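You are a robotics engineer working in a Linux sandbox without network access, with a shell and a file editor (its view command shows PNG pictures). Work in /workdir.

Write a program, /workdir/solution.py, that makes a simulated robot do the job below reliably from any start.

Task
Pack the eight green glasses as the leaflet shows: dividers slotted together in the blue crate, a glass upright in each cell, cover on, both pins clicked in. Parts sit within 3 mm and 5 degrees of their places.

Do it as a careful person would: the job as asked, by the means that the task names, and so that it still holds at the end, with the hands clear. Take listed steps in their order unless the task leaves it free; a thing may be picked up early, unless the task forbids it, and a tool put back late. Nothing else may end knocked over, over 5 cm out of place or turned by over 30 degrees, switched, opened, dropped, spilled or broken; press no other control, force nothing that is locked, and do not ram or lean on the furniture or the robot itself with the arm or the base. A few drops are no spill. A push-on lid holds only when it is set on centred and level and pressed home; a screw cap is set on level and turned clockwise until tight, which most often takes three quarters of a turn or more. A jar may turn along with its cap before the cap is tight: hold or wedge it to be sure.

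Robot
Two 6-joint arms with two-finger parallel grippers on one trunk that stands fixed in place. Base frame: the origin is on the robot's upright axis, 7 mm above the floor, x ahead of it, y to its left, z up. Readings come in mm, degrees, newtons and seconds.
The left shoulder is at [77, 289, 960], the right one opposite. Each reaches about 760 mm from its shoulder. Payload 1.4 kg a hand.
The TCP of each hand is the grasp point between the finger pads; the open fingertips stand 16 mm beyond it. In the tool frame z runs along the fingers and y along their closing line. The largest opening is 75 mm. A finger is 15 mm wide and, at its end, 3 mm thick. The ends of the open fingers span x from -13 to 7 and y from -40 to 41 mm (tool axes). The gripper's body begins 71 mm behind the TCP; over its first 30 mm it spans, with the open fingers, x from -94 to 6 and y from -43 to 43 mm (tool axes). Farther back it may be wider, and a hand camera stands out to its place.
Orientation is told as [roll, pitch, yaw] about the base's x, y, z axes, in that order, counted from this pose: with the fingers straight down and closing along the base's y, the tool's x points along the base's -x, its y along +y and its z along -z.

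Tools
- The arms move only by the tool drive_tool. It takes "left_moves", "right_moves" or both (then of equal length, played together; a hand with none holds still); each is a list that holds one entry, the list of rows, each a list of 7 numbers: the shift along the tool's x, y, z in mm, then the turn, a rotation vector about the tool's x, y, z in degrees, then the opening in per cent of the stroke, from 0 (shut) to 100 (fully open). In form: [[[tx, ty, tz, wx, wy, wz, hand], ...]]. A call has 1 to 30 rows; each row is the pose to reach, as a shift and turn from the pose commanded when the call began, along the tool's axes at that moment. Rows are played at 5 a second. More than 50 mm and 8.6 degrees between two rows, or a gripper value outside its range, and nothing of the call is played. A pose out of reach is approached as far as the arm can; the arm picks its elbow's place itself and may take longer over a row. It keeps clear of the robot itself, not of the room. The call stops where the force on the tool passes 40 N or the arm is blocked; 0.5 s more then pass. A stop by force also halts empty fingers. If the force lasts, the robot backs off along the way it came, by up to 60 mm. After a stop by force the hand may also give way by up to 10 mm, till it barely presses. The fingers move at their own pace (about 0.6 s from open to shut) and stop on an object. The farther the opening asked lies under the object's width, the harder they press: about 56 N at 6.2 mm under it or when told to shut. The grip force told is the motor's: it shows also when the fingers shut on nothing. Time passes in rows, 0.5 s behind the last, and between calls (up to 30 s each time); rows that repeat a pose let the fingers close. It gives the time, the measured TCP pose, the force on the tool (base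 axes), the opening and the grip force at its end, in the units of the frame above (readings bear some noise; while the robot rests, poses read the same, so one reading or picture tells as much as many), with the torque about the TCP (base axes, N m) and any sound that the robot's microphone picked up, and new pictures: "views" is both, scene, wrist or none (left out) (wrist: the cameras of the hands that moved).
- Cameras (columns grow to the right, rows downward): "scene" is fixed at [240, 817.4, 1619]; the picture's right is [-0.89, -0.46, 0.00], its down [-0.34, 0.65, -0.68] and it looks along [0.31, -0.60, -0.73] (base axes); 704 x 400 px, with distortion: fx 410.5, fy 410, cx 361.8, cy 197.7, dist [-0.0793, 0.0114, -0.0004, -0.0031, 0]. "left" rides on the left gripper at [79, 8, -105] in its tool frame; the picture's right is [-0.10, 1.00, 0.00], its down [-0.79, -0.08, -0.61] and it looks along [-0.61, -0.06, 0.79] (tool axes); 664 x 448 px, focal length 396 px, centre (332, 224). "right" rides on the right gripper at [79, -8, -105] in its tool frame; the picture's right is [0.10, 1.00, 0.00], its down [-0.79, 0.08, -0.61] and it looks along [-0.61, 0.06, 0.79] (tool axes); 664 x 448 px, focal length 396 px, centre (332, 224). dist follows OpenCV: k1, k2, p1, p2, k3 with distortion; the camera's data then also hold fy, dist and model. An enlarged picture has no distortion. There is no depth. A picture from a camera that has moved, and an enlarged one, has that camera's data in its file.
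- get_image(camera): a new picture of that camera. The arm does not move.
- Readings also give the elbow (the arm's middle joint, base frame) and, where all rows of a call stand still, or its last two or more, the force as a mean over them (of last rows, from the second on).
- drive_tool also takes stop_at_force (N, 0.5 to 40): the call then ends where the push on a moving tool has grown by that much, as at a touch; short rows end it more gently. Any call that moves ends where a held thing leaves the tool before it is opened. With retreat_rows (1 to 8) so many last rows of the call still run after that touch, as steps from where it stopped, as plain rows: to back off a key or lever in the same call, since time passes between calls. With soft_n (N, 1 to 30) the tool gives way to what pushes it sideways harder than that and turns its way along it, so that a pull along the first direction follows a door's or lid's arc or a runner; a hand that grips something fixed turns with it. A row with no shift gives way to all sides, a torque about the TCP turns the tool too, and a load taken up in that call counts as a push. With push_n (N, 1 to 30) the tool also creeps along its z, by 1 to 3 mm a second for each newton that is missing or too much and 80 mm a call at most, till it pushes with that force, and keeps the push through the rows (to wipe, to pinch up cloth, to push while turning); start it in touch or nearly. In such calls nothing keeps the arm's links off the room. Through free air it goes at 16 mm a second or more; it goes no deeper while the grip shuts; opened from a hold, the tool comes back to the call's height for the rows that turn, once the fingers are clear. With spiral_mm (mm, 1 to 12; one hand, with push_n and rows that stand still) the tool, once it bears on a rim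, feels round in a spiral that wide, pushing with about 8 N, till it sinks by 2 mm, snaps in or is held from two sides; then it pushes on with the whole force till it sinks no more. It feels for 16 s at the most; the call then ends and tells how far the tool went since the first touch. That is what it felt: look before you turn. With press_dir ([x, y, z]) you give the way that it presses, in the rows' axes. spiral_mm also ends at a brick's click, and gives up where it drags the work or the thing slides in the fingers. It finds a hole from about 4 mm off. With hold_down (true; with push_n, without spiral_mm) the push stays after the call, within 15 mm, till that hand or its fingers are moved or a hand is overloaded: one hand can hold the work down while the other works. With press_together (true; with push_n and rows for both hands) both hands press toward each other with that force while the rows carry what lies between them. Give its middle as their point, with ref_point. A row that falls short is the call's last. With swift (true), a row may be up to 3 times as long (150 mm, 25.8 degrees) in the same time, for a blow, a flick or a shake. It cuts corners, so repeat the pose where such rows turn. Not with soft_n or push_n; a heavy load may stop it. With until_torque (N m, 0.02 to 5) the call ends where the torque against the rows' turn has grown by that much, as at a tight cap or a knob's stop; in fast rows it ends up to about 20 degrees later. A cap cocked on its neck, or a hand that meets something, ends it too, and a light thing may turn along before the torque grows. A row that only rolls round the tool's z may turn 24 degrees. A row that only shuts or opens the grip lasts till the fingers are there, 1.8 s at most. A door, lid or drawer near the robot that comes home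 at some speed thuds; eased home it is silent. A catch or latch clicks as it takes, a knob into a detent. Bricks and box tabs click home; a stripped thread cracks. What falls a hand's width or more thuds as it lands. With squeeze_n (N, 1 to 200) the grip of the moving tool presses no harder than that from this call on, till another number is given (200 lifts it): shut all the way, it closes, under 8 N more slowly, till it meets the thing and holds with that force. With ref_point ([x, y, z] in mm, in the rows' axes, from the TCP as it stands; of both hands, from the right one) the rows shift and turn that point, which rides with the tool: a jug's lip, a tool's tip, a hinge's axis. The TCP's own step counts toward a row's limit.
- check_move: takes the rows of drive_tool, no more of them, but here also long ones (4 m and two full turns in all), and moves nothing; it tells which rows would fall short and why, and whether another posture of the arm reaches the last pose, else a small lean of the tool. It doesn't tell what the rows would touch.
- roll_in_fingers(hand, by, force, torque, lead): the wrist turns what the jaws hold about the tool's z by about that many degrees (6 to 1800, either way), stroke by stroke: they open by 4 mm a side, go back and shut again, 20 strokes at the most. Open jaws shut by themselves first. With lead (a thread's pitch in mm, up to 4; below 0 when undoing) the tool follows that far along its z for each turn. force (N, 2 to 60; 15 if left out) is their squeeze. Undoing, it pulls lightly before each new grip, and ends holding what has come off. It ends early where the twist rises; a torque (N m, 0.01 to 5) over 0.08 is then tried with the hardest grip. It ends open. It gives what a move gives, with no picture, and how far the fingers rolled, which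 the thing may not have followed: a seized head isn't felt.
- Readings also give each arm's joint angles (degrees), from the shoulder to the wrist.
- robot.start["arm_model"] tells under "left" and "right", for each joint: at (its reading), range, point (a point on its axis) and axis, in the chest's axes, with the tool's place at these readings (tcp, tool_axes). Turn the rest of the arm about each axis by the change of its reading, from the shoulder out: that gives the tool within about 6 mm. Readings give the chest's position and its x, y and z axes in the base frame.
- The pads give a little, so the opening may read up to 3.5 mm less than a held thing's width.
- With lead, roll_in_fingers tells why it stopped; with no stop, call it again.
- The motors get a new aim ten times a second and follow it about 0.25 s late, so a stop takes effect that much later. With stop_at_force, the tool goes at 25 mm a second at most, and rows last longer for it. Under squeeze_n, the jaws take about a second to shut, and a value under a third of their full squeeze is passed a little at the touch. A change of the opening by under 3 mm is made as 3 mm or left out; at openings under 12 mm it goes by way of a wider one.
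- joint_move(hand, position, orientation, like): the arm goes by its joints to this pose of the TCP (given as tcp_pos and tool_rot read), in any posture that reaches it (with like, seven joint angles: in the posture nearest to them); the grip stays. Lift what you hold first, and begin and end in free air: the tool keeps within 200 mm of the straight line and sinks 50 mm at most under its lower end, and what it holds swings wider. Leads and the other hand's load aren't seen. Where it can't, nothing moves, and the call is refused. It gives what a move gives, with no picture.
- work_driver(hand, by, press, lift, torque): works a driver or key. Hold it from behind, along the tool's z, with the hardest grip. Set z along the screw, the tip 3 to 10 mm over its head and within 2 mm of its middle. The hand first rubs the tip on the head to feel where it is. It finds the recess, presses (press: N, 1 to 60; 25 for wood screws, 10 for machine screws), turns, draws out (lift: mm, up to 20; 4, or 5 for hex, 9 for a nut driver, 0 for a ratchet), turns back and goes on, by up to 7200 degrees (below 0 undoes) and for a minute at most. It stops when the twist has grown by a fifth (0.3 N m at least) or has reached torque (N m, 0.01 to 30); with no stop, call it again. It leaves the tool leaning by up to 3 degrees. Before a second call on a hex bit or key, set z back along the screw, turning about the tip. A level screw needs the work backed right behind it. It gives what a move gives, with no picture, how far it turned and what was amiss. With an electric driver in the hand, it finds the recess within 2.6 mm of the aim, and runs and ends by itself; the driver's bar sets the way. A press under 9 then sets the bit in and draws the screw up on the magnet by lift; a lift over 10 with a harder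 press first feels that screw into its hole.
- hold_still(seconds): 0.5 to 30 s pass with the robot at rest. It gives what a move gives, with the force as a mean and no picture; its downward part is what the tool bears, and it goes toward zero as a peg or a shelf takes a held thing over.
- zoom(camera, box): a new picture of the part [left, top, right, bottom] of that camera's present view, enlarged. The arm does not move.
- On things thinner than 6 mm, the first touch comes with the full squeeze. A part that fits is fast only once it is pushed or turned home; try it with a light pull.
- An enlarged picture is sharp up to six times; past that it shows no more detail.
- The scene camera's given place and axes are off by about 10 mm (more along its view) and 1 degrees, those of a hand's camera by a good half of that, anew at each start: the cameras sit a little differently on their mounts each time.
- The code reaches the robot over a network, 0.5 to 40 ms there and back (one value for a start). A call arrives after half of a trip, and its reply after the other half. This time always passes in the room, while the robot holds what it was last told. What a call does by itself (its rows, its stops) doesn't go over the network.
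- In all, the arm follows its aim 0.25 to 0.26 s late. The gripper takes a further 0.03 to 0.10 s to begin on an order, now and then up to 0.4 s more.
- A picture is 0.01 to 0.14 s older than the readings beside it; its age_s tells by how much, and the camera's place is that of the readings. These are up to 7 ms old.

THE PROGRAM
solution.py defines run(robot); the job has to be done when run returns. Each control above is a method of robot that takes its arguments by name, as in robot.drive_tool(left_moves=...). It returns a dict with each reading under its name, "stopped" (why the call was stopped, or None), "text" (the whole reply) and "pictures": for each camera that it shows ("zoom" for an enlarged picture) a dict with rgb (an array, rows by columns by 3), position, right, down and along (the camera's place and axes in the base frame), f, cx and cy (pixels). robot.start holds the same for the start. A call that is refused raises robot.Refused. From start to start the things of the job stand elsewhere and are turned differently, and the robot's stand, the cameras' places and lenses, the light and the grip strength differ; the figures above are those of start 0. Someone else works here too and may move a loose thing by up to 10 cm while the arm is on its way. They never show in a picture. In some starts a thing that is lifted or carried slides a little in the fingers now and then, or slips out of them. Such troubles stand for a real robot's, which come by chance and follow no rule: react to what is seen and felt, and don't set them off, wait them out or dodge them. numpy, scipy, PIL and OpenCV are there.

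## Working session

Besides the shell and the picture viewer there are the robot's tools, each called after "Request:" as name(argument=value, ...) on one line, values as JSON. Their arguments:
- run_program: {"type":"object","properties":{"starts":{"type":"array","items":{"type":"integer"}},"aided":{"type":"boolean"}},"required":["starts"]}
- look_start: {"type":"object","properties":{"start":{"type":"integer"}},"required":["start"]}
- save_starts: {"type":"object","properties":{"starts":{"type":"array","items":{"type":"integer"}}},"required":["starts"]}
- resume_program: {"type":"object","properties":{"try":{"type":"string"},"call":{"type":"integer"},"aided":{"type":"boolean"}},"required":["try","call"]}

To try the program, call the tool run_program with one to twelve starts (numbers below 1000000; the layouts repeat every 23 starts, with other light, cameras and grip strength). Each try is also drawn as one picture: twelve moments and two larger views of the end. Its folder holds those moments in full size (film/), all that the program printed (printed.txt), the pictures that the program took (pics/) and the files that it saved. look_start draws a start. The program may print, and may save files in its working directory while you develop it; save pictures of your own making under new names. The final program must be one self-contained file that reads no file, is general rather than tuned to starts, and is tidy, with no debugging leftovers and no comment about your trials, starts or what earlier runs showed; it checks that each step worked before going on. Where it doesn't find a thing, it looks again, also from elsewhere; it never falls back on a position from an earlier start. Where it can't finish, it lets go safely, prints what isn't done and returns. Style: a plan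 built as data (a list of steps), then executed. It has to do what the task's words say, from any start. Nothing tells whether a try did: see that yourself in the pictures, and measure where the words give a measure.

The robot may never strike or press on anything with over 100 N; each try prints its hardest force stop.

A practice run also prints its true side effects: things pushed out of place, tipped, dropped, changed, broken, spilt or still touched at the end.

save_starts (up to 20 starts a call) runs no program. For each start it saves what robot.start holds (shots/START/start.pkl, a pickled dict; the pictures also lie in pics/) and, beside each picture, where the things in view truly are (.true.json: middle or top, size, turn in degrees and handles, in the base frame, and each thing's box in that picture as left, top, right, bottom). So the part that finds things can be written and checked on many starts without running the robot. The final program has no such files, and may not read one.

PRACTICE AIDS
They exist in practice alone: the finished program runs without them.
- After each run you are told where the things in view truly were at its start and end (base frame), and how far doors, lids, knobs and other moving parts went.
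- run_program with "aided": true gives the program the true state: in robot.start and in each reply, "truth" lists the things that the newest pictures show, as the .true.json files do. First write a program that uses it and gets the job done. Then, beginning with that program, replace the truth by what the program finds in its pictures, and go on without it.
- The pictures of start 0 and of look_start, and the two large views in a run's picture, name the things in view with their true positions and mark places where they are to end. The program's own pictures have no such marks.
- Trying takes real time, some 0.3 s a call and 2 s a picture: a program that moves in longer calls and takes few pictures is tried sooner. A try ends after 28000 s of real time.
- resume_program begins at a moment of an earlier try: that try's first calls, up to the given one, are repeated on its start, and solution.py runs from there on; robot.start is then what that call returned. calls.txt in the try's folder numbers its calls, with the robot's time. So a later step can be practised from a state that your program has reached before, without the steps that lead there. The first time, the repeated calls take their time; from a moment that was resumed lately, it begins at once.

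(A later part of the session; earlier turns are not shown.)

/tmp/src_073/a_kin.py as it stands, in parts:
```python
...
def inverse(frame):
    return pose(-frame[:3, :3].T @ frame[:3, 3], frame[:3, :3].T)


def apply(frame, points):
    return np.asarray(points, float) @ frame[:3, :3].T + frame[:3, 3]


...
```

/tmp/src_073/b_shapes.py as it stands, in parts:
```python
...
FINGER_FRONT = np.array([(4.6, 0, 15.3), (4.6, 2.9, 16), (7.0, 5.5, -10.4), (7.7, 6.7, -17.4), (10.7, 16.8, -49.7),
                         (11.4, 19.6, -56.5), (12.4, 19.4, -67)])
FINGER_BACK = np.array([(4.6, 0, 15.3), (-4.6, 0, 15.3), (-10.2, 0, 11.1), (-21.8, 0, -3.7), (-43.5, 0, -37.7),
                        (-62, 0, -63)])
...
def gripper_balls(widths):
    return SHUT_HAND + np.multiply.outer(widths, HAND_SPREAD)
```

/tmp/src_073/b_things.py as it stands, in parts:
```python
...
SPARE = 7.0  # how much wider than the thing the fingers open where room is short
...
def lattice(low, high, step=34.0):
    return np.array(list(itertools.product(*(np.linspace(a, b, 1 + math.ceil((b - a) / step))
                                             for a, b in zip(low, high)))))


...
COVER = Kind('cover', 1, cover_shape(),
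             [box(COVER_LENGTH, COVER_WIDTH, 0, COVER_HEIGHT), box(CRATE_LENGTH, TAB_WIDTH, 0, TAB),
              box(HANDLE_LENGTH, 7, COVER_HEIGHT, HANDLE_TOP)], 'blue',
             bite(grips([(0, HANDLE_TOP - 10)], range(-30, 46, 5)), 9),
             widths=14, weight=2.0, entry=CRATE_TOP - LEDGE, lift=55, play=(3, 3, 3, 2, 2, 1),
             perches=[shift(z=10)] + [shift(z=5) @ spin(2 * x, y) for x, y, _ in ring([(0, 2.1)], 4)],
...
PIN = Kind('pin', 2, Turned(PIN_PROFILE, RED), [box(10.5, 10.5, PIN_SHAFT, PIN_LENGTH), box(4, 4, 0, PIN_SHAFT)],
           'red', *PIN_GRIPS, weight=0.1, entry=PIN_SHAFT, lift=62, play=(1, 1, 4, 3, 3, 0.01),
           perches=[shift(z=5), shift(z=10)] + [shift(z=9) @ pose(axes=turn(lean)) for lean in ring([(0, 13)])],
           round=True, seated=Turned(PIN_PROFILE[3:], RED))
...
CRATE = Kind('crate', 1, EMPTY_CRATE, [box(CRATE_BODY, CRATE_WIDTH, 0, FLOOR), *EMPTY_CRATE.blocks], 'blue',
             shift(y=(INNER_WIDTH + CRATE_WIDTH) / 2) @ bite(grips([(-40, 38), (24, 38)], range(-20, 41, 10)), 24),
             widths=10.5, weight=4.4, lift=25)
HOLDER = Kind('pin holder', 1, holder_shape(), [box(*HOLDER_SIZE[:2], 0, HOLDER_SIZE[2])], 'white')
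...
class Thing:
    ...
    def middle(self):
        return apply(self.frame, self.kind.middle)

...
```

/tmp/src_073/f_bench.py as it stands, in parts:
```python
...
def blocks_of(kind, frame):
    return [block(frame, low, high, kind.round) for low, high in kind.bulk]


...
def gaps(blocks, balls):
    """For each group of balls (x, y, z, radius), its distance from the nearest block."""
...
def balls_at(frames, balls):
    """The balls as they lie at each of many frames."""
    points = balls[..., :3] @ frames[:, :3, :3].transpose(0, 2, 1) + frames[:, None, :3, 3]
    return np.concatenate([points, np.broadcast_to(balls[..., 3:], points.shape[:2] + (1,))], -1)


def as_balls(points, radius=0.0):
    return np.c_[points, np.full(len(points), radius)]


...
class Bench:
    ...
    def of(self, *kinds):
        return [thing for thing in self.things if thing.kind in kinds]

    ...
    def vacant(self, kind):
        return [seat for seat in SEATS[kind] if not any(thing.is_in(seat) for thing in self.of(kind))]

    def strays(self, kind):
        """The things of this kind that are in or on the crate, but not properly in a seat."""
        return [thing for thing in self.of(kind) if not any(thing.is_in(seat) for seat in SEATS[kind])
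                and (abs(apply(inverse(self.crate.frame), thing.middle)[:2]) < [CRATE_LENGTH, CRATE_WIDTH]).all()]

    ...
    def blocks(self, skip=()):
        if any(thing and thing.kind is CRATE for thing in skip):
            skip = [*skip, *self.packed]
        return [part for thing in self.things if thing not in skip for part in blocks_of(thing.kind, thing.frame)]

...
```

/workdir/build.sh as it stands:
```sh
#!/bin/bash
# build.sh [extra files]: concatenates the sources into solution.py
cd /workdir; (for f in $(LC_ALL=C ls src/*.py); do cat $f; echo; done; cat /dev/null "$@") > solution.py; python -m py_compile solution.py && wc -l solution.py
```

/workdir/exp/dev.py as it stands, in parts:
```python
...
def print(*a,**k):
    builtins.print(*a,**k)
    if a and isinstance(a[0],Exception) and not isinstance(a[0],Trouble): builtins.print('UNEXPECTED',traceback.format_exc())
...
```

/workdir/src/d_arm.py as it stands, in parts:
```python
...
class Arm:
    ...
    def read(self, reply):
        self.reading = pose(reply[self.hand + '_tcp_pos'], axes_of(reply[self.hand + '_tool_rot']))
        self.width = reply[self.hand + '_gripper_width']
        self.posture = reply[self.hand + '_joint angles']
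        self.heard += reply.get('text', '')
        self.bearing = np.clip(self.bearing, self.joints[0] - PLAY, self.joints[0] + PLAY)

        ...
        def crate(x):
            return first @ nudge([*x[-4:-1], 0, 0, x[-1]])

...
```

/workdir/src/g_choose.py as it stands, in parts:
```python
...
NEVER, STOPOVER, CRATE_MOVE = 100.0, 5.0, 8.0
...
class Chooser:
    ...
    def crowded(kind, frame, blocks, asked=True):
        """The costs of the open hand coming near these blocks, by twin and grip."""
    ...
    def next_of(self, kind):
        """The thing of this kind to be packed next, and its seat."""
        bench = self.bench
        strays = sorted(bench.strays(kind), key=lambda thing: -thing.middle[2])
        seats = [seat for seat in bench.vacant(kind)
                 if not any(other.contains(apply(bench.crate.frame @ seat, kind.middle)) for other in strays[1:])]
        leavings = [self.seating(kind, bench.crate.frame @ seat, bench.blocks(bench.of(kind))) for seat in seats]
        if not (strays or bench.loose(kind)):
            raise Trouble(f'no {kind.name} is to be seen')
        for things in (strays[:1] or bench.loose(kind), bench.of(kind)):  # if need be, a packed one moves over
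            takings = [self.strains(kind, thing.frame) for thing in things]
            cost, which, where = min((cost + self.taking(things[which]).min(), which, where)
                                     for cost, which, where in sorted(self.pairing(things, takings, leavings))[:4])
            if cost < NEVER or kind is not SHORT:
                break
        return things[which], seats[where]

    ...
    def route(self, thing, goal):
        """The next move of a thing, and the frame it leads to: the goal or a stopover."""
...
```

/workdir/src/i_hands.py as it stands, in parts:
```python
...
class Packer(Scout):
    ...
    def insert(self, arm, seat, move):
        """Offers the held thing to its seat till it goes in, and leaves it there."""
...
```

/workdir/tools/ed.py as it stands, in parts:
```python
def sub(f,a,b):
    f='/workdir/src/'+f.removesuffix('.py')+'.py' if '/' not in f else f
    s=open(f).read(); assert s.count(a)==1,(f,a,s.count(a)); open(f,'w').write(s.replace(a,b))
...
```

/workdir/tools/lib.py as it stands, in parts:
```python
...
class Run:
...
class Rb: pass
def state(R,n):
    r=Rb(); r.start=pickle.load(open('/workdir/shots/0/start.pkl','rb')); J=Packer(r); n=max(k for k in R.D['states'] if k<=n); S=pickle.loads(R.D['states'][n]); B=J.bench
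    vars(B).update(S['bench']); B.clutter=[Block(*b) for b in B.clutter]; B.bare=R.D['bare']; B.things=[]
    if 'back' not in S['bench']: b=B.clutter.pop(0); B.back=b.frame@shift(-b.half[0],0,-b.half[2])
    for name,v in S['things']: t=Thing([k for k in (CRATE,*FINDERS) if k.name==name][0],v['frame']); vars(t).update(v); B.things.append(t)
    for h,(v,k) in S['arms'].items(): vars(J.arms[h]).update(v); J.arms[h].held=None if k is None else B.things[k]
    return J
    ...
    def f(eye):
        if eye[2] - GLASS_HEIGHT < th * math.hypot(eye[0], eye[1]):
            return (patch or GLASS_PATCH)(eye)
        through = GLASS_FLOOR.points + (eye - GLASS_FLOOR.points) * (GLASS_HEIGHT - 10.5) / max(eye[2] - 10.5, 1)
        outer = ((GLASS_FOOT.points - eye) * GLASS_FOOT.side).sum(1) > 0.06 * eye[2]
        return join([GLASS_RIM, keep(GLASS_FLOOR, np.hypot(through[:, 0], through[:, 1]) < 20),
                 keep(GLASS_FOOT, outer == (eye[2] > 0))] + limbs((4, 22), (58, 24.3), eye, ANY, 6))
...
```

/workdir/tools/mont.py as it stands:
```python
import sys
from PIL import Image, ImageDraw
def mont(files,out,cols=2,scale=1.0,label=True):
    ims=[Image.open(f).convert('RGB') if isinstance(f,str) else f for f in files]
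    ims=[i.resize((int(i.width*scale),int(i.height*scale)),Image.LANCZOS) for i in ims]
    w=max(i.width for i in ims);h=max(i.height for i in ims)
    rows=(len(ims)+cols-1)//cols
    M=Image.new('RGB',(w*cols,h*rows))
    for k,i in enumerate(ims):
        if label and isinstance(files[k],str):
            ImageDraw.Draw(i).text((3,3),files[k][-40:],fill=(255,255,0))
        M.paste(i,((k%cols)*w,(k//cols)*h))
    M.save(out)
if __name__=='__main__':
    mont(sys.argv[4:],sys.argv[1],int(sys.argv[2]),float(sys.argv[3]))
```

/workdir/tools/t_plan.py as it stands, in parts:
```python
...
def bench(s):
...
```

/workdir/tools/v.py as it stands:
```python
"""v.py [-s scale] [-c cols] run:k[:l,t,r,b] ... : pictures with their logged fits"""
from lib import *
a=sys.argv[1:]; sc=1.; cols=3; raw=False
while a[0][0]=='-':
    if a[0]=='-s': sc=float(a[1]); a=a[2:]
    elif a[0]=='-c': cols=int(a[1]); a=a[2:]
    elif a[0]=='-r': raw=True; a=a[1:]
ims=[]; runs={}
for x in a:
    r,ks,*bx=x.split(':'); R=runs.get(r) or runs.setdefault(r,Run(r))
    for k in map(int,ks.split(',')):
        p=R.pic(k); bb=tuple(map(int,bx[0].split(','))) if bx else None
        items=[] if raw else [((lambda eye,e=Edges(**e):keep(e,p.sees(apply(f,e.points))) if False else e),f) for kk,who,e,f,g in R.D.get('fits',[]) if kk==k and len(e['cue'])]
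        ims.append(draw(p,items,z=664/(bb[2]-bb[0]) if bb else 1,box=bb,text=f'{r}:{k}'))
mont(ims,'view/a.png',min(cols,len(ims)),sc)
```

```bash
cd /workdir && cat src/a_kin.py | sed -n 60,130p; sed -n 225,296p src/b_shapes.py
```

```text
    return frame if frame[:3, 0] @ other[:3, 0] >= 0 else frame * [-1, -1, 1, 1]


def axes_of(rpy):
    return Rotation.from_euler('xyz', rpy, degrees=True).as_matrix() @ FINGERS_DOWN


def rpy_of(frame):
    return Rotation.from_matrix(frame[:3, :3] @ FINGERS_DOWN).as_euler('xyz', degrees=True)


# ---------------------------------------------------------------- kinematics
# Joints, in degrees: bearing, shoulder, elbow, wrist pitch, wrist yaw, roll.

HANDS = ('left', 'right')
ARM_FOOT = {'left': np.array([60.0, 300.0, 960.0]), 'right': np.array([60.0, -300.0, 960.0])}
SHOULDER, UPPER_ARM, FOREARM, WRIST, TOOL_SIDE, TOOL_LENGTH = 20.0, 264.0, 252.24, 74.0, 44.0, 166.3
ELBOW_BEND = 13.76
JOINT_LOW = np.array([-148.0, -88.0, 2.0, -88.0, -88.0, -118.0])
JOINT_HIGH = np.array([148.0, 118.0, 175.0, 88.0, 88.0, 118.0])


def nearest_hand(point):
    return 'left' if point[1] > 0 else 'right'


def chain(hand, q):
    """Tool pose, a point on each joint's axis and the axes themselves."""
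    a, s, e, p, w, r = np.radians(q)
    out = np.array([math.cos(a), math.sin(a), 0.0])
    side = np.array([-out[1], out[0], 0.0])

    def link(angle):
        return out * math.sin(angle) + UP * math.cos(angle)

    shoulder = ARM_FOOT[hand] + SHOULDER * out
    elbow = shoulder + UPPER_ARM * link(s)
    wrist = elbow + FOREARM * link(s + e - math.radians(ELBOW_BEND))
    along, across = link(s + e + p), link(s + e + p + math.pi / 2)
    palm = wrist + WRIST * along
    z = along * math.cos(w) - side * math.sin(w)
    y = side * math.cos(w) + along * math.sin(w)
    x, y = across * math.cos(r) + y * math.sin(r), y * math.cos(r) - across * math.sin(r)
    tool = pose(palm + TOOL_SIDE * x + TOOL_LENGTH * z, np.array([x, y, z]).T)
    return (tool, np.array([ARM_FOOT[hand], shoulder, elbow, wrist, palm, palm]),
            np.array([UP, side, side, side, across, z]))


def forward(hand, q):
    return chain(hand, q)[0]


def backward(hand, tools, offsets=np.zeros(6)):
    """Joints for one or many tool poses, and the room (degrees) left to the nearest limit."""
    x, y, z, place = (tools[..., :3, k] for k in range(4))
    palm = place - TOOL_SIDE * x - TOOL_LENGTH * z - ARM_FOOT[hand]
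    a = np.arctan2(palm[..., 1], palm[..., 0])
    c, s = np.cos(a), np.sin(a)
    pitch = np.arctan2(z[..., 0] * c + z[..., 1] * s, z[..., 2]) % (2 * np.pi)
    w = np.arcsin(np.clip(z[..., 0] * s - z[..., 1] * c, -1, 1))
    r = np.arctan2(x[..., 1] * c - x[..., 0] * s, y[..., 1] * c - y[..., 0] * s)
    out = np.hypot(palm[..., 0], palm[..., 1]) - SHOULDER - WRIST * np.sin(pitch)
    high = palm[..., 2] - WRIST * np.cos(pitch)
    cosine = (out ** 2 + high ** 2 - UPPER_ARM ** 2 - FOREARM ** 2) / (2 * UPPER_ARM * FOREARM)
    bend = np.arccos(np.clip(cosine, -1, 1))
    shoulder = np.arctan2(out, high) - np.arctan2(FOREARM * np.sin(bend), UPPER_ARM + FOREARM * np.cos(bend))
    elbow = bend + math.radians(ELBOW_BEND)
    q = np.degrees(np.stack([a, shoulder, elbow, pitch - shoulder - elbow, w, r], -1)) - offsets
    room = np.minimum(q - JOINT_LOW, JOINT_HIGH - q).min(-1)
    stretch = np.where(cosine < 1, np.degrees(bend), (1 - cosine) * 100) - offsets[2] - 12.0
    return q, np.minimum(room, stretch)
    holes = mirrored(circle(np.array([HOLE, 0, TAB]), 5.05, 1, BRIGHT, 16), 0)
    blocks = np.array([box(HANDLE_LENGTH, 7, COVER_HEIGHT, HANDLE_TOP), box(COVER_LENGTH, COVER_WIDTH, 0, 40)])
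    return together([rounded(Boxy(top, blocks[:1]), 1.3), Boxy(join([tabs, holes]), blocks),
                     rounded(Plate([(-32, 44), (32, 44), (32, 62), (-32, 62)], 4, DARK), 2.9)])


def holder_shape():
    length, width, height = HOLDER_SIZE
    top = mirrored(join([line((0, width, height), (length - 2, width, height), UP, ANY),
                         line((length, 0, height), (length, width - 1, height), UP, ANY)]), 0, 1)
    edges = join([top, mirrored(circle(np.array([HOLDER_HOLE, 0, height]), 4.5, 1, BRIGHT, 16), 0)])
    return lambda eye: edges


GLASS_PATCH = Turned([(0, 20.5), (GLASS_HEIGHT, 24.1)], GREEN)
GLASS_RIM = circle(UP * (GLASS_HEIGHT - 1), 23.15, 1, RIM, 48)
GLASS_FLOOR, GLASS_FOOT = circle(UP * 10.5, 19.6, -1, GREEN, 28), circle(UP * 0, 21.8, -1, ANY, 28)


def glass_shape(eye):
    """The rim, the floor as far as it shows through the mouth, and the contour; from aside, the green patch."""
    if eye[2] - GLASS_HEIGHT < 0.05 * math.hypot(eye[0], eye[1]):
        return GLASS_PATCH(eye)
    through = GLASS_FLOOR.points + (eye - GLASS_FLOOR.points) * (GLASS_HEIGHT - 10.5) / max(eye[2] - 10.5, 1)
    outer = ((GLASS_FOOT.points - eye) * GLASS_FOOT.side).sum(1) > 0.06 * eye[2]
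    return join([GLASS_RIM, keep(GLASS_FLOOR, np.hypot(through[:, 0], through[:, 1]) < 20),
                 keep(GLASS_FOOT, outer == (eye[2] > 0))] + limbs((4, 22), (58, 24.3), eye, ANY, 6))


# One finger's outline in the tool frame, y counted outward from its pad.
FINGER_FRONT = np.array([(4.6, 0, 15.3), (4.6, 2.9, 16), (7.0, 5.5, -10.4), (7.7, 6.7, -17.4), (10.7, 16.8, -49.7),
                         (11.4, 19.6, -56.5), (12.4, 19.4, -67)])
FINGER_BACK = np.array([(4.6, 0, 15.3), (-4.6, 0, 15.3), (-10.2, 0, 11.1), (-21.8, 0, -3.7), (-43.5, 0, -37.7),
                        (-62, 0, -63)])
STROKE = 75.0


def finger_edges(width):
    groups = [line(a, b, (0, 1, 1), BRIGHT, 0.5 if k == 0 else 1.5)
              for k, (a, b) in enumerate(zip(FINGER_FRONT[:4], FINGER_FRONT[1:5]))]
    groups += [line(a, b, (-1, -1, 1), BRIGHT, 1.5) for a, b in zip(FINGER_BACK[:4], FINGER_BACK[1:5])]
    edges = join(groups)
    return mirrored(edges._replace(points=edges.points + [0, width / 2, 0]), 1)


def gripper_hulls(width):
    """Convex pieces of the gripper that its own camera sees."""
    pieces = [np.r_[FINGER_FRONT[:4], FINGER_BACK[:4]], np.r_[FINGER_FRONT[3:], FINGER_BACK[3:], [(12.4, 0, -67)]]]
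    hulls = [(piece + [0, width / 2, 0]) * [1, sign, 1] for piece in pieces for sign in (1, -1)]
    return hulls + [corners((-20, width / 2 - 36, -80), (12.6, width / 2 + 19, -67.5)),
                    corners((-20, -35, -85), (13.4, 44, -77))]


def hand_balls():
    """The shut hand as balls (x, y, z, radius) in the tool frame, and how each moves as the hand opens."""
    balls, spread = [], []
    for z in (15, 10, 4, -4, -12, -22, -35, -50, -65):
        front, thick = (np.interp(-z, -FINGER_FRONT[1:, 2], FINGER_FRONT[1:, k]) for k in (0, 1))
        back = np.interp(-z, -FINGER_BACK[1:, 2], FINGER_BACK[1:, 0])
        for x, y, sign in itertools.product((front, (2 * front + back) / 3, back), (0, thick), (1, -1)):
            balls.append((x, sign * y, z, 0))
            spread.append((0, sign / 2, 0, 0))
    return np.r_[balls, HAND_BODY], np.r_[spread, 0 * HAND_BODY]


HAND_BODY = np.array([(-88, y, -70, 17) for y in (-28, 0, 28)] + [(x, y, -82, 15) for x in (-42, 0) for y in (-32, 0, 32)]
                     + [(92, 0, -120, 26), (50, 0, -135, 15), (-44, 0, -125, 32), (-44, 0, -166, 36)], float)
SHUT_HAND, HAND_SPREAD = hand_balls()


def gripper_balls(widths):
    return SHUT_HAND + np.multiply.outer(widths, HAND_SPREAD)
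```

```bash
cd /workdir && cat > /tmp/q.py <<'E'
import sys; sys.path.insert(0,'/workdir/tools')
from lib import *
R=Run('runs/078_start162'); J=state(R,649); B=J.bench
print([ (b.frame[:3,3],b.half) for b in blocks_of(CRATE,np.eye(4))])
for k in range(196,203):
    d=R.P[k]; T=d['tool']; balls=balls_at(T[None],gripper_balls(d['width']))[0]
    g=gaps(blocks_of(CRATE,B.crate.frame)+blocks_of(COVER,B.of(COVER)[0].frame),balls[:,None]); i=g.argmin()
    print(k,d['n'],'w',d['width'],'gap',g.min().round(1),gripper_balls(d['width'])[i],apply(inverse(B.crate.frame),balls[i,:3]),'low',(balls[:,2]-balls[:,3]).min()-B.table, 'tcp',apply(inverse(B.crate.frame),T[:3,3]))
    print('   ',[(t['name'][:12],t['centre'],t['tilt']) for t in d['truth'] if 'pin' in t['name'] or 'board' in t['name']])
for n in range(650,690): 
    c=R.D['calls'][n-1]; print(n,c[0],c[2].get('right_ft_force'),c[2].get('right_tcp_pos'))
E
python3 /tmp/q.py; python3 tools/v.py 162:197,198,199,201
```

```text
[(array([0., 0., 2.]), array([135.5,  67.3,   2. ])), (array([145.95,   0.  ,  30.1 ]), array([19.55, 67.3 ,  5.9 ])), (array([130.95,   0.  ,  18.  ]), array([ 4.55, 67.3 , 18.  ])), (array([ 0.  , 62.85, 18.  ]), array([135.5 ,   4.45,  18.  ])), (array([127.5,   0. ,  23. ]), array([ 1.1, 60.6, 23. ])), (array([ 0. , 59.5, 23. ]), array([128.6,   1.1,  23. ])), (array([-145.95,    0.  ,   30.1 ]), array([19.55, 67.3 ,  5.9 ])), (array([-130.95,    0.  ,   18.  ]), array([ 4.55, 67.3 , 18.  ])), (array([  0.  , -62.85,  18.  ]), array([135.5 ,   4.45,  18.  ])), (array([-127.5,    0. ,   23. ]), array([ 1.1, 60.6, 23. ])), (array([  0. , -59.5,  23. ]), array([128.6,   1.1,  23. ]))]
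196 649 w 74.9 gap 55.5 [-21.99 -37.45  -4.     0.  ] [-162.2   -76.16  123.76] low 110.55583092838629 tcp [-196.7   -49.82  128.04]
    [('red locking ', [316.0, -344.0, 743.0], 67), ('red locking ', [276.0, -366.0, 741.0], 87)]
197 651 w 74.9 gap 13.3 [-41.78  49.65 -35.     0.  ] [-140.21  -59.48   88.8 ] low 61.17474392067311 tcp [-212.63  -66.86   77.15]
    [('red locking ', [316.0, -344.0, 743.0], 67), ('red locking ', [276.0, -366.0, 741.0], 87)]
198 655 w 30.4 gap 7.1 [-42.  32. -82.  15.] [-135.82  -87.74   81.61] low 10.722493928388417 tcp [-214.09  -68.36   26.75]
    [('red locking ', [316.0, -344.0, 743.0], 67), ('red locking ', [276.0, -366.0, 741.0], 87)]
199 663 w 30.4 gap 4.2 [-42.  32. -82.  15.] [-134.95  -85.22   79.5 ] low 9.24128922511909 tcp [-214.27  -67.42   25.61]
    [('red locking ', [316.0, -344.0, 743.0], 67), ('red locking ', [276.0, -366.0, 741.0], 87)]
200 671 w 30.4 gap 4.0 [-42.  32. -82.  15.] [-134.62  -85.01   79.5 ] low 9.22813819459293 tcp [-213.92  -67.12   25.62]
    [('red locking ', [316.0, -344.0, 743.0], 67), ('red locking ', [276.0, -366.0, 741.0], 87)]
201 679 w 30.4 gap 3.6 [-42.  32. -82.  15.] [-134.97  -84.62   79.44] low 9.058598128669132 tcp [-214.25  -66.88   25.48]
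    [('red locking ', [316.0, -344.0, 743.0], 67), ('red locking ', [276.0, -366.0, 741.0], 87)]
202 690 w 19.5 gap 37.9 [-41.78  21.95 -35.     0.  ] [-159.85  -83.5    98.72] low 70.86052231190865 tcp [-215.9   -70.11   87.25]
    [('red locking ', [317.0, -348.0, 803.0], 67), ('red locking ', [276.0, -366.0, 741.0], 87)]
650 drive_tool [1.6, 0.5, 0.1] [324.6, -342.3, 804.7]
651 get_image None None
652 drive_tool [0.7, 0.1, -0.5] [325.8, -342.7, 795.6]
653 drive_tool [-1.7, -0.3, 2.0] [324.5, -342.2, 779.3]
654 drive_tool [0.7, -0.7, 2.5] [325.0, -344.4, 754.0]
655 get_image None None
656 drive_tool [1.6, -0.9, 2.8] [325.0, -343.4, 754.0]
657 drive_tool [2.9, -0.7, 2.6] [324.9, -343.1, 753.8]
658 drive_tool [2.5, -1.9, 3.7] [324.7, -342.9, 753.5]
659 drive_tool [2.0, -2.7, 4.0] [324.8, -342.9, 753.6]
660 drive_tool [4.0, -1.1, 4.2] [324.5, -342.7, 753.4]
661 drive_tool [2.5, -1.3, 4.8] [324.5, -342.7, 753.3]
662 drive_tool [1.9, -1.6, 6.6] [324.4, -342.6, 753.1]
663 get_image None None
664 drive_tool [-0.7, 0.8, 2.3] [324.6, -344.8, 753.8]
665 drive_tool [2.5, 0.1, 3.5] [324.6, -344.5, 753.6]
666 drive_tool [2.7, -1.4, 5.0] [324.6, -343.3, 753.4]
667 drive_tool [2.7, -0.4, 4.5] [324.5, -342.8, 753.3]
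668 drive_tool [1.2, -1.2, 5.9] [324.3, -342.7, 753.3]
669 drive_tool [2.2, -0.9, 5.7] [324.3, -342.6, 753.2]
670 drive_tool [5.2, -1.9, 4.7] [324.4, -342.3, 753.1]
671 get_image None None
672 drive_tool [0.2, 0.7, 3.2] [324.2, -344.5, 753.9]
673 drive_tool [1.2, -0.2, 4.1] [324.2, -344.1, 753.7]
674 drive_tool [1.3, 0.0, 5.5] [324.1, -343.9, 753.5]
675 drive_tool [1.1, -1.4, 4.3] [324.5, -342.5, 753.5]
676 drive_tool [1.2, -2.2, 4.7] [324.4, -342.3, 753.4]
677 drive_tool [-2.4, -1.5, 7.2] [324.1, -342.7, 753.1]
678 drive_tool [0.5, -1.5, 8.1] [324.2, -342.2, 753.0]
679 get_image None None
680 drive_tool [-0.8, 1.6, 4.4] [323.9, -344.4, 753.6]
681 drive_tool [0.8, -0.2, 4.2] [323.9, -344.3, 753.4]
682 drive_tool [1.4, -0.5, 4.5] [324.4, -343.5, 753.6]
683 drive_tool [0.4, -1.8, 4.2] [324.1, -342.7, 753.4]
684 drive_tool [3.1, -1.9, 4.1] [324.1, -342.6, 753.2]
685 drive_tool [3.7, -3.2, 5.5] [324.1, -342.3, 753.1]
686 drive_tool [2.2, -2.0, 5.8] [324.0, -342.4, 753.0]
687 drive_tool [1.2, -1.7, 5.3] [323.9, -344.3, 753.1]
688 drive_tool [0.0, -1.5, 5.3] [323.9, -344.4, 753.1]
689 drive_tool [-0.5, 0.1, -1.2] [325.0, -345.5, 814.8]Traceback (most recent call last):
  File "/workdir/tools/v.py", line 12, in <module>
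    p=R.pic(k); bb=tuple(map(int,bx[0].split(','))) if bx else None
  File "/workdir/tools/lib.py", line 52, in pic
    d=s.P[k]; p=Picture(dict(rgb=rgb(d),f=d['f'],cx=d['c'][0]+.5,cy=d['c'][1]+.5),d['eye'],d['gains']); p.clear=cv2.imdecode(d['clear'],0); p.d=d; p.k=k; return p
      ~~~^^^
IndexError: list index out of range
```

```bash
cd /workdir && cat > /tmp/q.py <<'E'
import sys; sys.path.insert(0,'/workdir/tools')
from lib import *
R=Run('runs/078_start162'); J=state(R,649); B=J.bench
def dense(w):
    out=[]
    for z in np.arange(15,-66,-1.):
        front, thick = (np.interp(-z, -FINGER_FRONT[1:, 2], FINGER_FRONT[1:, k]) for k in (0, 1))
        back = np.interp(-z, -FINGER_BACK[1:, 2], FINGER_BACK[1:, 0])
        for x,y,s in itertools.product(np.linspace(front,back,30),(0,thick/2,thick),(1,-1)): out.append((x,s*(y+w/2),z,0))
    return np.array(out)
BODY=as_balls(lattice((-94,-43,-101),(6,43,-71),3))
for k in range(197,202):
    d=R.P[k]; T=d['tool']
    for nm,bl in (('crate',blocks_of(CRATE,B.crate.frame)),('cover',blocks_of(COVER,B.of(COVER)[0].frame))):
      for mn,M in (('model',gripper_balls(d['width'])),('dense',dense(d['width'])),('body',BODY)):
        balls=balls_at(T[None],M)[0]
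        g=gaps(bl,balls[:,None]); i=g.argmin()
        print(k,nm,mn,'gap',g.min().round(1),M[i],apply(inverse(B.crate.frame),balls[i,:3]))
E
python3 /tmp/q.py; python3 tools/v.py runs/078_start162:197,198,199,201; cat tools/v.py
```

```text
197 crate model gap 32.6 [-11.06  40.94  10.     0.  ] [-183.74  -37.47   63.02]
197 crate dense gap 32.4 [-13.41  41.24   7.     0.  ] [-180.8   -39.32   64.6 ]
197 crate body gap 66.0 [-94.  43. -71.   0.] [ -94.11 -102.82   96.75]
197 cover model gap 13.3 [-41.78  49.65 -35.     0.  ] [-140.21  -59.48   88.8 ]
197 cover dense gap 13.3 [-41.14  49.34 -34.     0.  ] [-141.22  -59.1    88.21]
197 cover body gap 38.8 [-73.41  43.   -71.     0.  ] [-108.64  -91.73  106.23]
198 crate model gap 7.4 [-33.48  23.34 -22.     0.  ] [-168.34  -74.16   31.56]
198 crate dense gap 5.9 [-30.43  24.9  -27.     0.  ] [-167.78  -72.54   37.37]
198 crate body gap 29.7 [-46.94  43.   -71.     0.  ] [-129.48  -78.88   69.45]
198 cover model gap 7.1 [-42.  32. -82.  15.] [-135.82  -87.74   81.61]
198 cover dense gap 15.5 [-40.94  34.79 -57.     0.  ] [-143.69  -78.39   59.59]
198 cover body gap 7.2 [-35.18  43.   -71.     0.  ] [-137.81  -72.38   74.62]
199 crate model gap 6.1 [-33.48  23.34 -22.     0.  ] [-168.39  -72.66   29.78]
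199 crate dense gap 4.0 [-29.89  25.53 -29.     0.  ] [-167.02  -70.66   37.58]
199 crate body gap 26.4 [-46.94  43.   -71.     0.  ] [-128.9   -76.46   67.13]
199 cover model gap 4.2 [-42.  32. -82.  15.] [-134.95  -85.22   79.5 ]
199 cover dense gap 13.5 [-39.    34.66 -64.     0.  ] [-142.13  -77.02   64.62]
199 cover body gap 4.9 [-35.18  43.   -71.     0.  ] [-137.22  -69.98   72.34]
200 crate model gap 5.7 [-33.48  23.34 -22.     0.  ] [-168.06  -72.44   29.78]
200 crate dense gap 3.7 [-29.38  25.21 -28.     0.  ] [-167.6   -70.16   36.92]
200 crate body gap 26.3 [-46.94  43.   -71.     0.  ] [-128.56  -76.28   67.12]
200 cover model gap 4.0 [-42.  32. -82.  15.] [-134.62  -85.01   79.5 ]
200 cover dense gap 13.1 [-39.    34.66 -64.     0.  ] [-141.79  -76.81   64.62]
200 cover body gap 4.5 [-35.18  43.   -71.     0.  ] [-136.86  -69.78   72.33]
201 crate model gap 5.7 [-33.48  23.34 -22.     0.  ] [-168.38  -72.17   29.68]
201 crate dense gap 3.5 [-29.89  25.53 -29.     0.  ] [-167.01  -70.15   37.47]
201 crate body gap 26.0 [-49.88  43.   -71.     0.  ] [-126.82  -77.54   65.74]
201 cover model gap 3.6 [-42.  32. -82.  15.] [-134.97  -84.62   79.44]
201 cover dense gap 13.0 [-38.97  34.64 -65.     0.  ] [-141.8   -76.7    65.45]
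201 cover body gap 4.4 [-35.18  43.   -74.     0.  ] [-136.1   -70.14   74.93]
"""v.py [-s scale] [-c cols] run:k[:l,t,r,b] ... : pictures with their logged fits"""
from lib import *
a=sys.argv[1:]; sc=1.; cols=3; raw=False
while a[0][0]=='-':
    if a[0]=='-s': sc=float(a[1]); a=a[2:]
    elif a[0]=='-c': cols=int(a[1]); a=a[2:]
    elif a[0]=='-r': raw=True; a=a[1:]
ims=[]; runs={}
for x in a:
    r,ks,*bx=x.split(':'); R=runs.get(r) or runs.setdefault(r,Run(r))
    for k in map(int,ks.split(',')):
        p=R.pic(k); bb=tuple(map(int,bx[0].split(','))) if bx else None
        items=[] if raw else [((lambda eye,e=Edges(**e):keep(e,p.sees(apply(f,e.points))) if False else e),f) for kk,who,e,f,g in R.D.get('fits',[]) if kk==k and len(e['cue'])]
        ims.append(draw(p,items,z=664/(bb[2]-bb[0]) if bb else 1,box=bb,text=f'{r}:{k}'))
mont(ims,'view/a.png',min(cols,len(ims)),sc)
```

```bash
cd /workdir && cat > tools/t_near.py <<'E'
"""how near the hand comes to the packed crate when it takes pins/glasses"""
from lib import *
import re
from multiprocessing import Pool
def go(d):
    try: R=Run(d)
    except Exception: return []
    out=[]; L=open(d+'/out.txt').read().split('\n')
    for a,b in zip(L,L[1:]):
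        if 'ROUTE' not in a or 'TAKE' not in b or not(' pin ' in b or ' glass ' in b or ' cover ' in b): continue
        n=int(a[1:].split()[0]); mid=np.array(re.findall(r'\[([^\]]*)\]',b)[1].split(),float)
        J=state(R,n); B=J.bench
        t=min(B.things,key=lambda t:np.linalg.norm(t.middle-mid))
        if t in B.strays(t.kind): continue
        bl=[p for q in [B.crate,*B.packed] for p in blocks_of(q.kind,q.frame)]
        if gaps(bl,as_balls(t.middle[None])[None])[0]>130: continue
        try:
            _,seat=J.chooser.next_of(t.kind); goal=B.crate.frame@seat; m,f=J.chooser.route(t,goal)
        except Trouble: continue
        T=t.frame@t.kind.holds[m.twin,m.grip]
        g=gaps(bl,balls_at(T[None],gripper_balls(t.kind.widths[m.grip]+SPARE)))[0]
        T=f@t.kind.holds[m.goal_twin,m.grip]
        g2=gaps(bl,balls_at(T[None],gripper_balls(t.kind.widths[m.grip]+SPARE)))[0] if f is not goal else 99
        if min(g,g2)<14: out.append((d[5:],n,t.kind.name,round(g,1),round(g2,1),round(float(m.cost),1),int(m.grip),f is goal))
    return out
with Pool(4) as P:
    for o in P.map(go,[d for a in sys.argv[1:] for d in sorted(glob.glob(f'runs/{a}*'))]):
        for x in o: print(*x)
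E
time python3 tools/t_near.py 049 052 062 071 073 078
```

```text
multiprocessing.pool.RemoteTraceback: 
"""
Traceback (most recent call last):
  File "/workdir/tools/t_near.py", line 18, in go
    _,seat=J.chooser.next_of(t.kind); goal=B.crate.frame@seat; m,f=J.chooser.route(t,goal)
           ~~~~~~~~~~~~~~~~~^^^^^^^^
  File "/workdir/src/g_choose.py", line 106, in next_of
    cost, which, where = min((cost + self.taking(things[which]).min(), which, where)
                         ~~~^^^^^^^^^^^^^^^^^^^^^^^^^^^^^^^^^^^^^^^^^^^^^^^^^^^^^^^^
  File "/workdir/src/g_choose.py", line 106, in <genexpr>
    cost, which, where = min((cost + self.taking(things[which]).min(), which, where)
                                     ~~~~~~~~~~~^^^^^^^^^^^^^^^
  File "/workdir/src/g_choose.py", line 61, in taking
    return self.costs(thing.kind, thing.frame, self.bench.blocks([thing, *gone])) + thing.qualms
           ~~~~~~~~~~~~~~~~~~~~~~~~~~~~~~~~~~~~~~~~~~~~~~~~~~~~~~~~~~~~~~~~~~~~~~~^~~~~~~~~~~~~~
ValueError: operands could not be broadcast together with shapes (2,36,43) (36,39) 
"""

The above exception was the direct cause of the following exception:

Traceback (most recent call last):
  File "/workdir/tools/t_near.py", line 27, in <module>
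    for o in P.map(go,[d for a in sys.argv[1:] for d in sorted(glob.glob(f'runs/{a}*'))]):
             ~~~~~^^^^^^^^^^^^^^^^^^^^^^^^^^^^^^^^^^^^^^^^^^^^^^^^^^^^^^^^^^^^^^^^^^^^^^^
ValueError: operands could not be broadcast together with shapes (2,36,43) (36,39) 

real	2m13.173s
user	2m26.661s
sys	0m1.740s
```

```bash
cd /workdir && sed -i 's/        J=state(R,n); B=J.bench$/        J=state(R,n); B=J.bench\n        for q in B.things: q.qualms=0./' tools/t_near.py && nproc && time python3 tools/t_near.py 049 052 062 071 073 078
```

```text
2
049_start101 569 pin 6.9 40.9 2.9 14 False
049_start101 593 pin 13.5 99 5.8 19 True
049_start110 562 glass 11.2 99 3.1 17 True
052_start114 686 pin 9.4 99 2.8 20 True
052_start114 694 pin 4.4 99 3.7 20 True
052_start114 710 pin 2.6 99 4.8 20 True
052_start114 716 pin 8.3 99 2.6 0 True
052_start114 730 pin 4.9 99 3.6 20 True
052_start114 740 pin 7.7 99 2.7 0 True
052_start114 755 pin 4.5 99 3.7 20 True
052_start114 761 pin 7.3 99 2.7 0 True
052_start115 636 pin 2.6 99 6.0 15 True
052_start116 579 pin 5.9 99 4.0 2 True
052_start116 641 pin 10.8 17.9 0.7 10 False
052_start121 604 pin 13.7 99 4.2 15 True
062_start132 728 pin 3.0 99 5.8 15 True
071_start139 592 pin 5.3 99 4.2 2 True
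071_start139 610 pin 4.4 99 4.4 2 True
071_start142 660 pin 9.5 99 7.8 15 True
073_start147 564 pin 8.2 41.0 2.8 14 False
073_start155 649 pin 0.8 99 8.8 15 True
073_start156 466 glass 10.6 99 3.2 17 True
078_start162 649 pin 6.1 99 4.0 2 True
078_start162 727 pin 13.0 18.6 0.6 10 False
real	2m10.368s
user	2m28.553s
sys	0m1.854s
```

```bash
cd /workdir && cp -r src /tmp/src_078 && cat > /tmp/e.py <<'E'
import sys; sys.path.insert(0,'/workdir/tools')
from ed import *
sub('src/g_choose.py','''        return self.costs(thing.kind, thing.frame, self.bench.blocks([thing, *gone])) + thing.qualms
''','''        bench = self.bench
        costs = self.costs(thing.kind, thing.frame, bench.blocks([thing, *gone]))
        if not bench.vacant(COVER):  # the packed crate gets a wide berth, as a nudge may shift the glasses in it
            berth = [part._replace(skin=8.0) for part in bench.blocks(bench.of(PIN, HOLDER))]
            costs += np.minimum(self.crowded(thing.kind, thing.frame, berth, costs.min(0) < NEVER), 6)
        return costs + thing.qualms
''')
E
python3 /tmp/e.py; time python3 tools/t_near.py 049 052 062 071 073 078
```

```text
049_start101 593 pin 13.5 99 6.5 19 True
049_start110 562 glass 11.2 99 3.1 17 True
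052_start114 686 pin 9.4 99 6.3 20 True
052_start114 694 pin 4.4 99 9.7 20 True
052_start114 710 pin 2.6 99 10.8 20 True
052_start114 716 pin 11.5 99 4.2 20 True
052_start114 730 pin 4.9 99 9.6 20 True
052_start114 740 pin 10.9 99 4.6 20 True
052_start114 755 pin 4.5 99 9.7 20 True
052_start114 761 pin 10.5 99 5.0 20 True
052_start115 636 pin 13.8 27.6 1.8 17 False
052_start116 641 pin 10.8 17.9 0.7 10 False
052_start121 604 pin 13.7 99 4.8 15 True
071_start142 660 pin 9.5 99 7.8 15 True
073_start156 466 glass 10.6 99 3.2 17 True
078_start162 727 pin 13.0 18.6 0.6 10 False
real	2m19.105s
user	2m37.715s
sys	0m1.910s
```

```bash
cd /workdir && ./build.sh exp/dev.py && tail -3 solution.py && df -h /workdir | tail -1
```

```text
2527 solution.py
    except Exception: traceback.print_exc(file=sys.stdout); print(traceback.format_exc().split("\n")[-2],file=old)
    finally:
        say('cpu %.0f'%(time.process_time()-t)); pickle.dump(DEV,open('dev.pkl','wb')); sys.stdout.close(); sys.stdout=old
/dev/vda        252G   21G   61G  26% /
```

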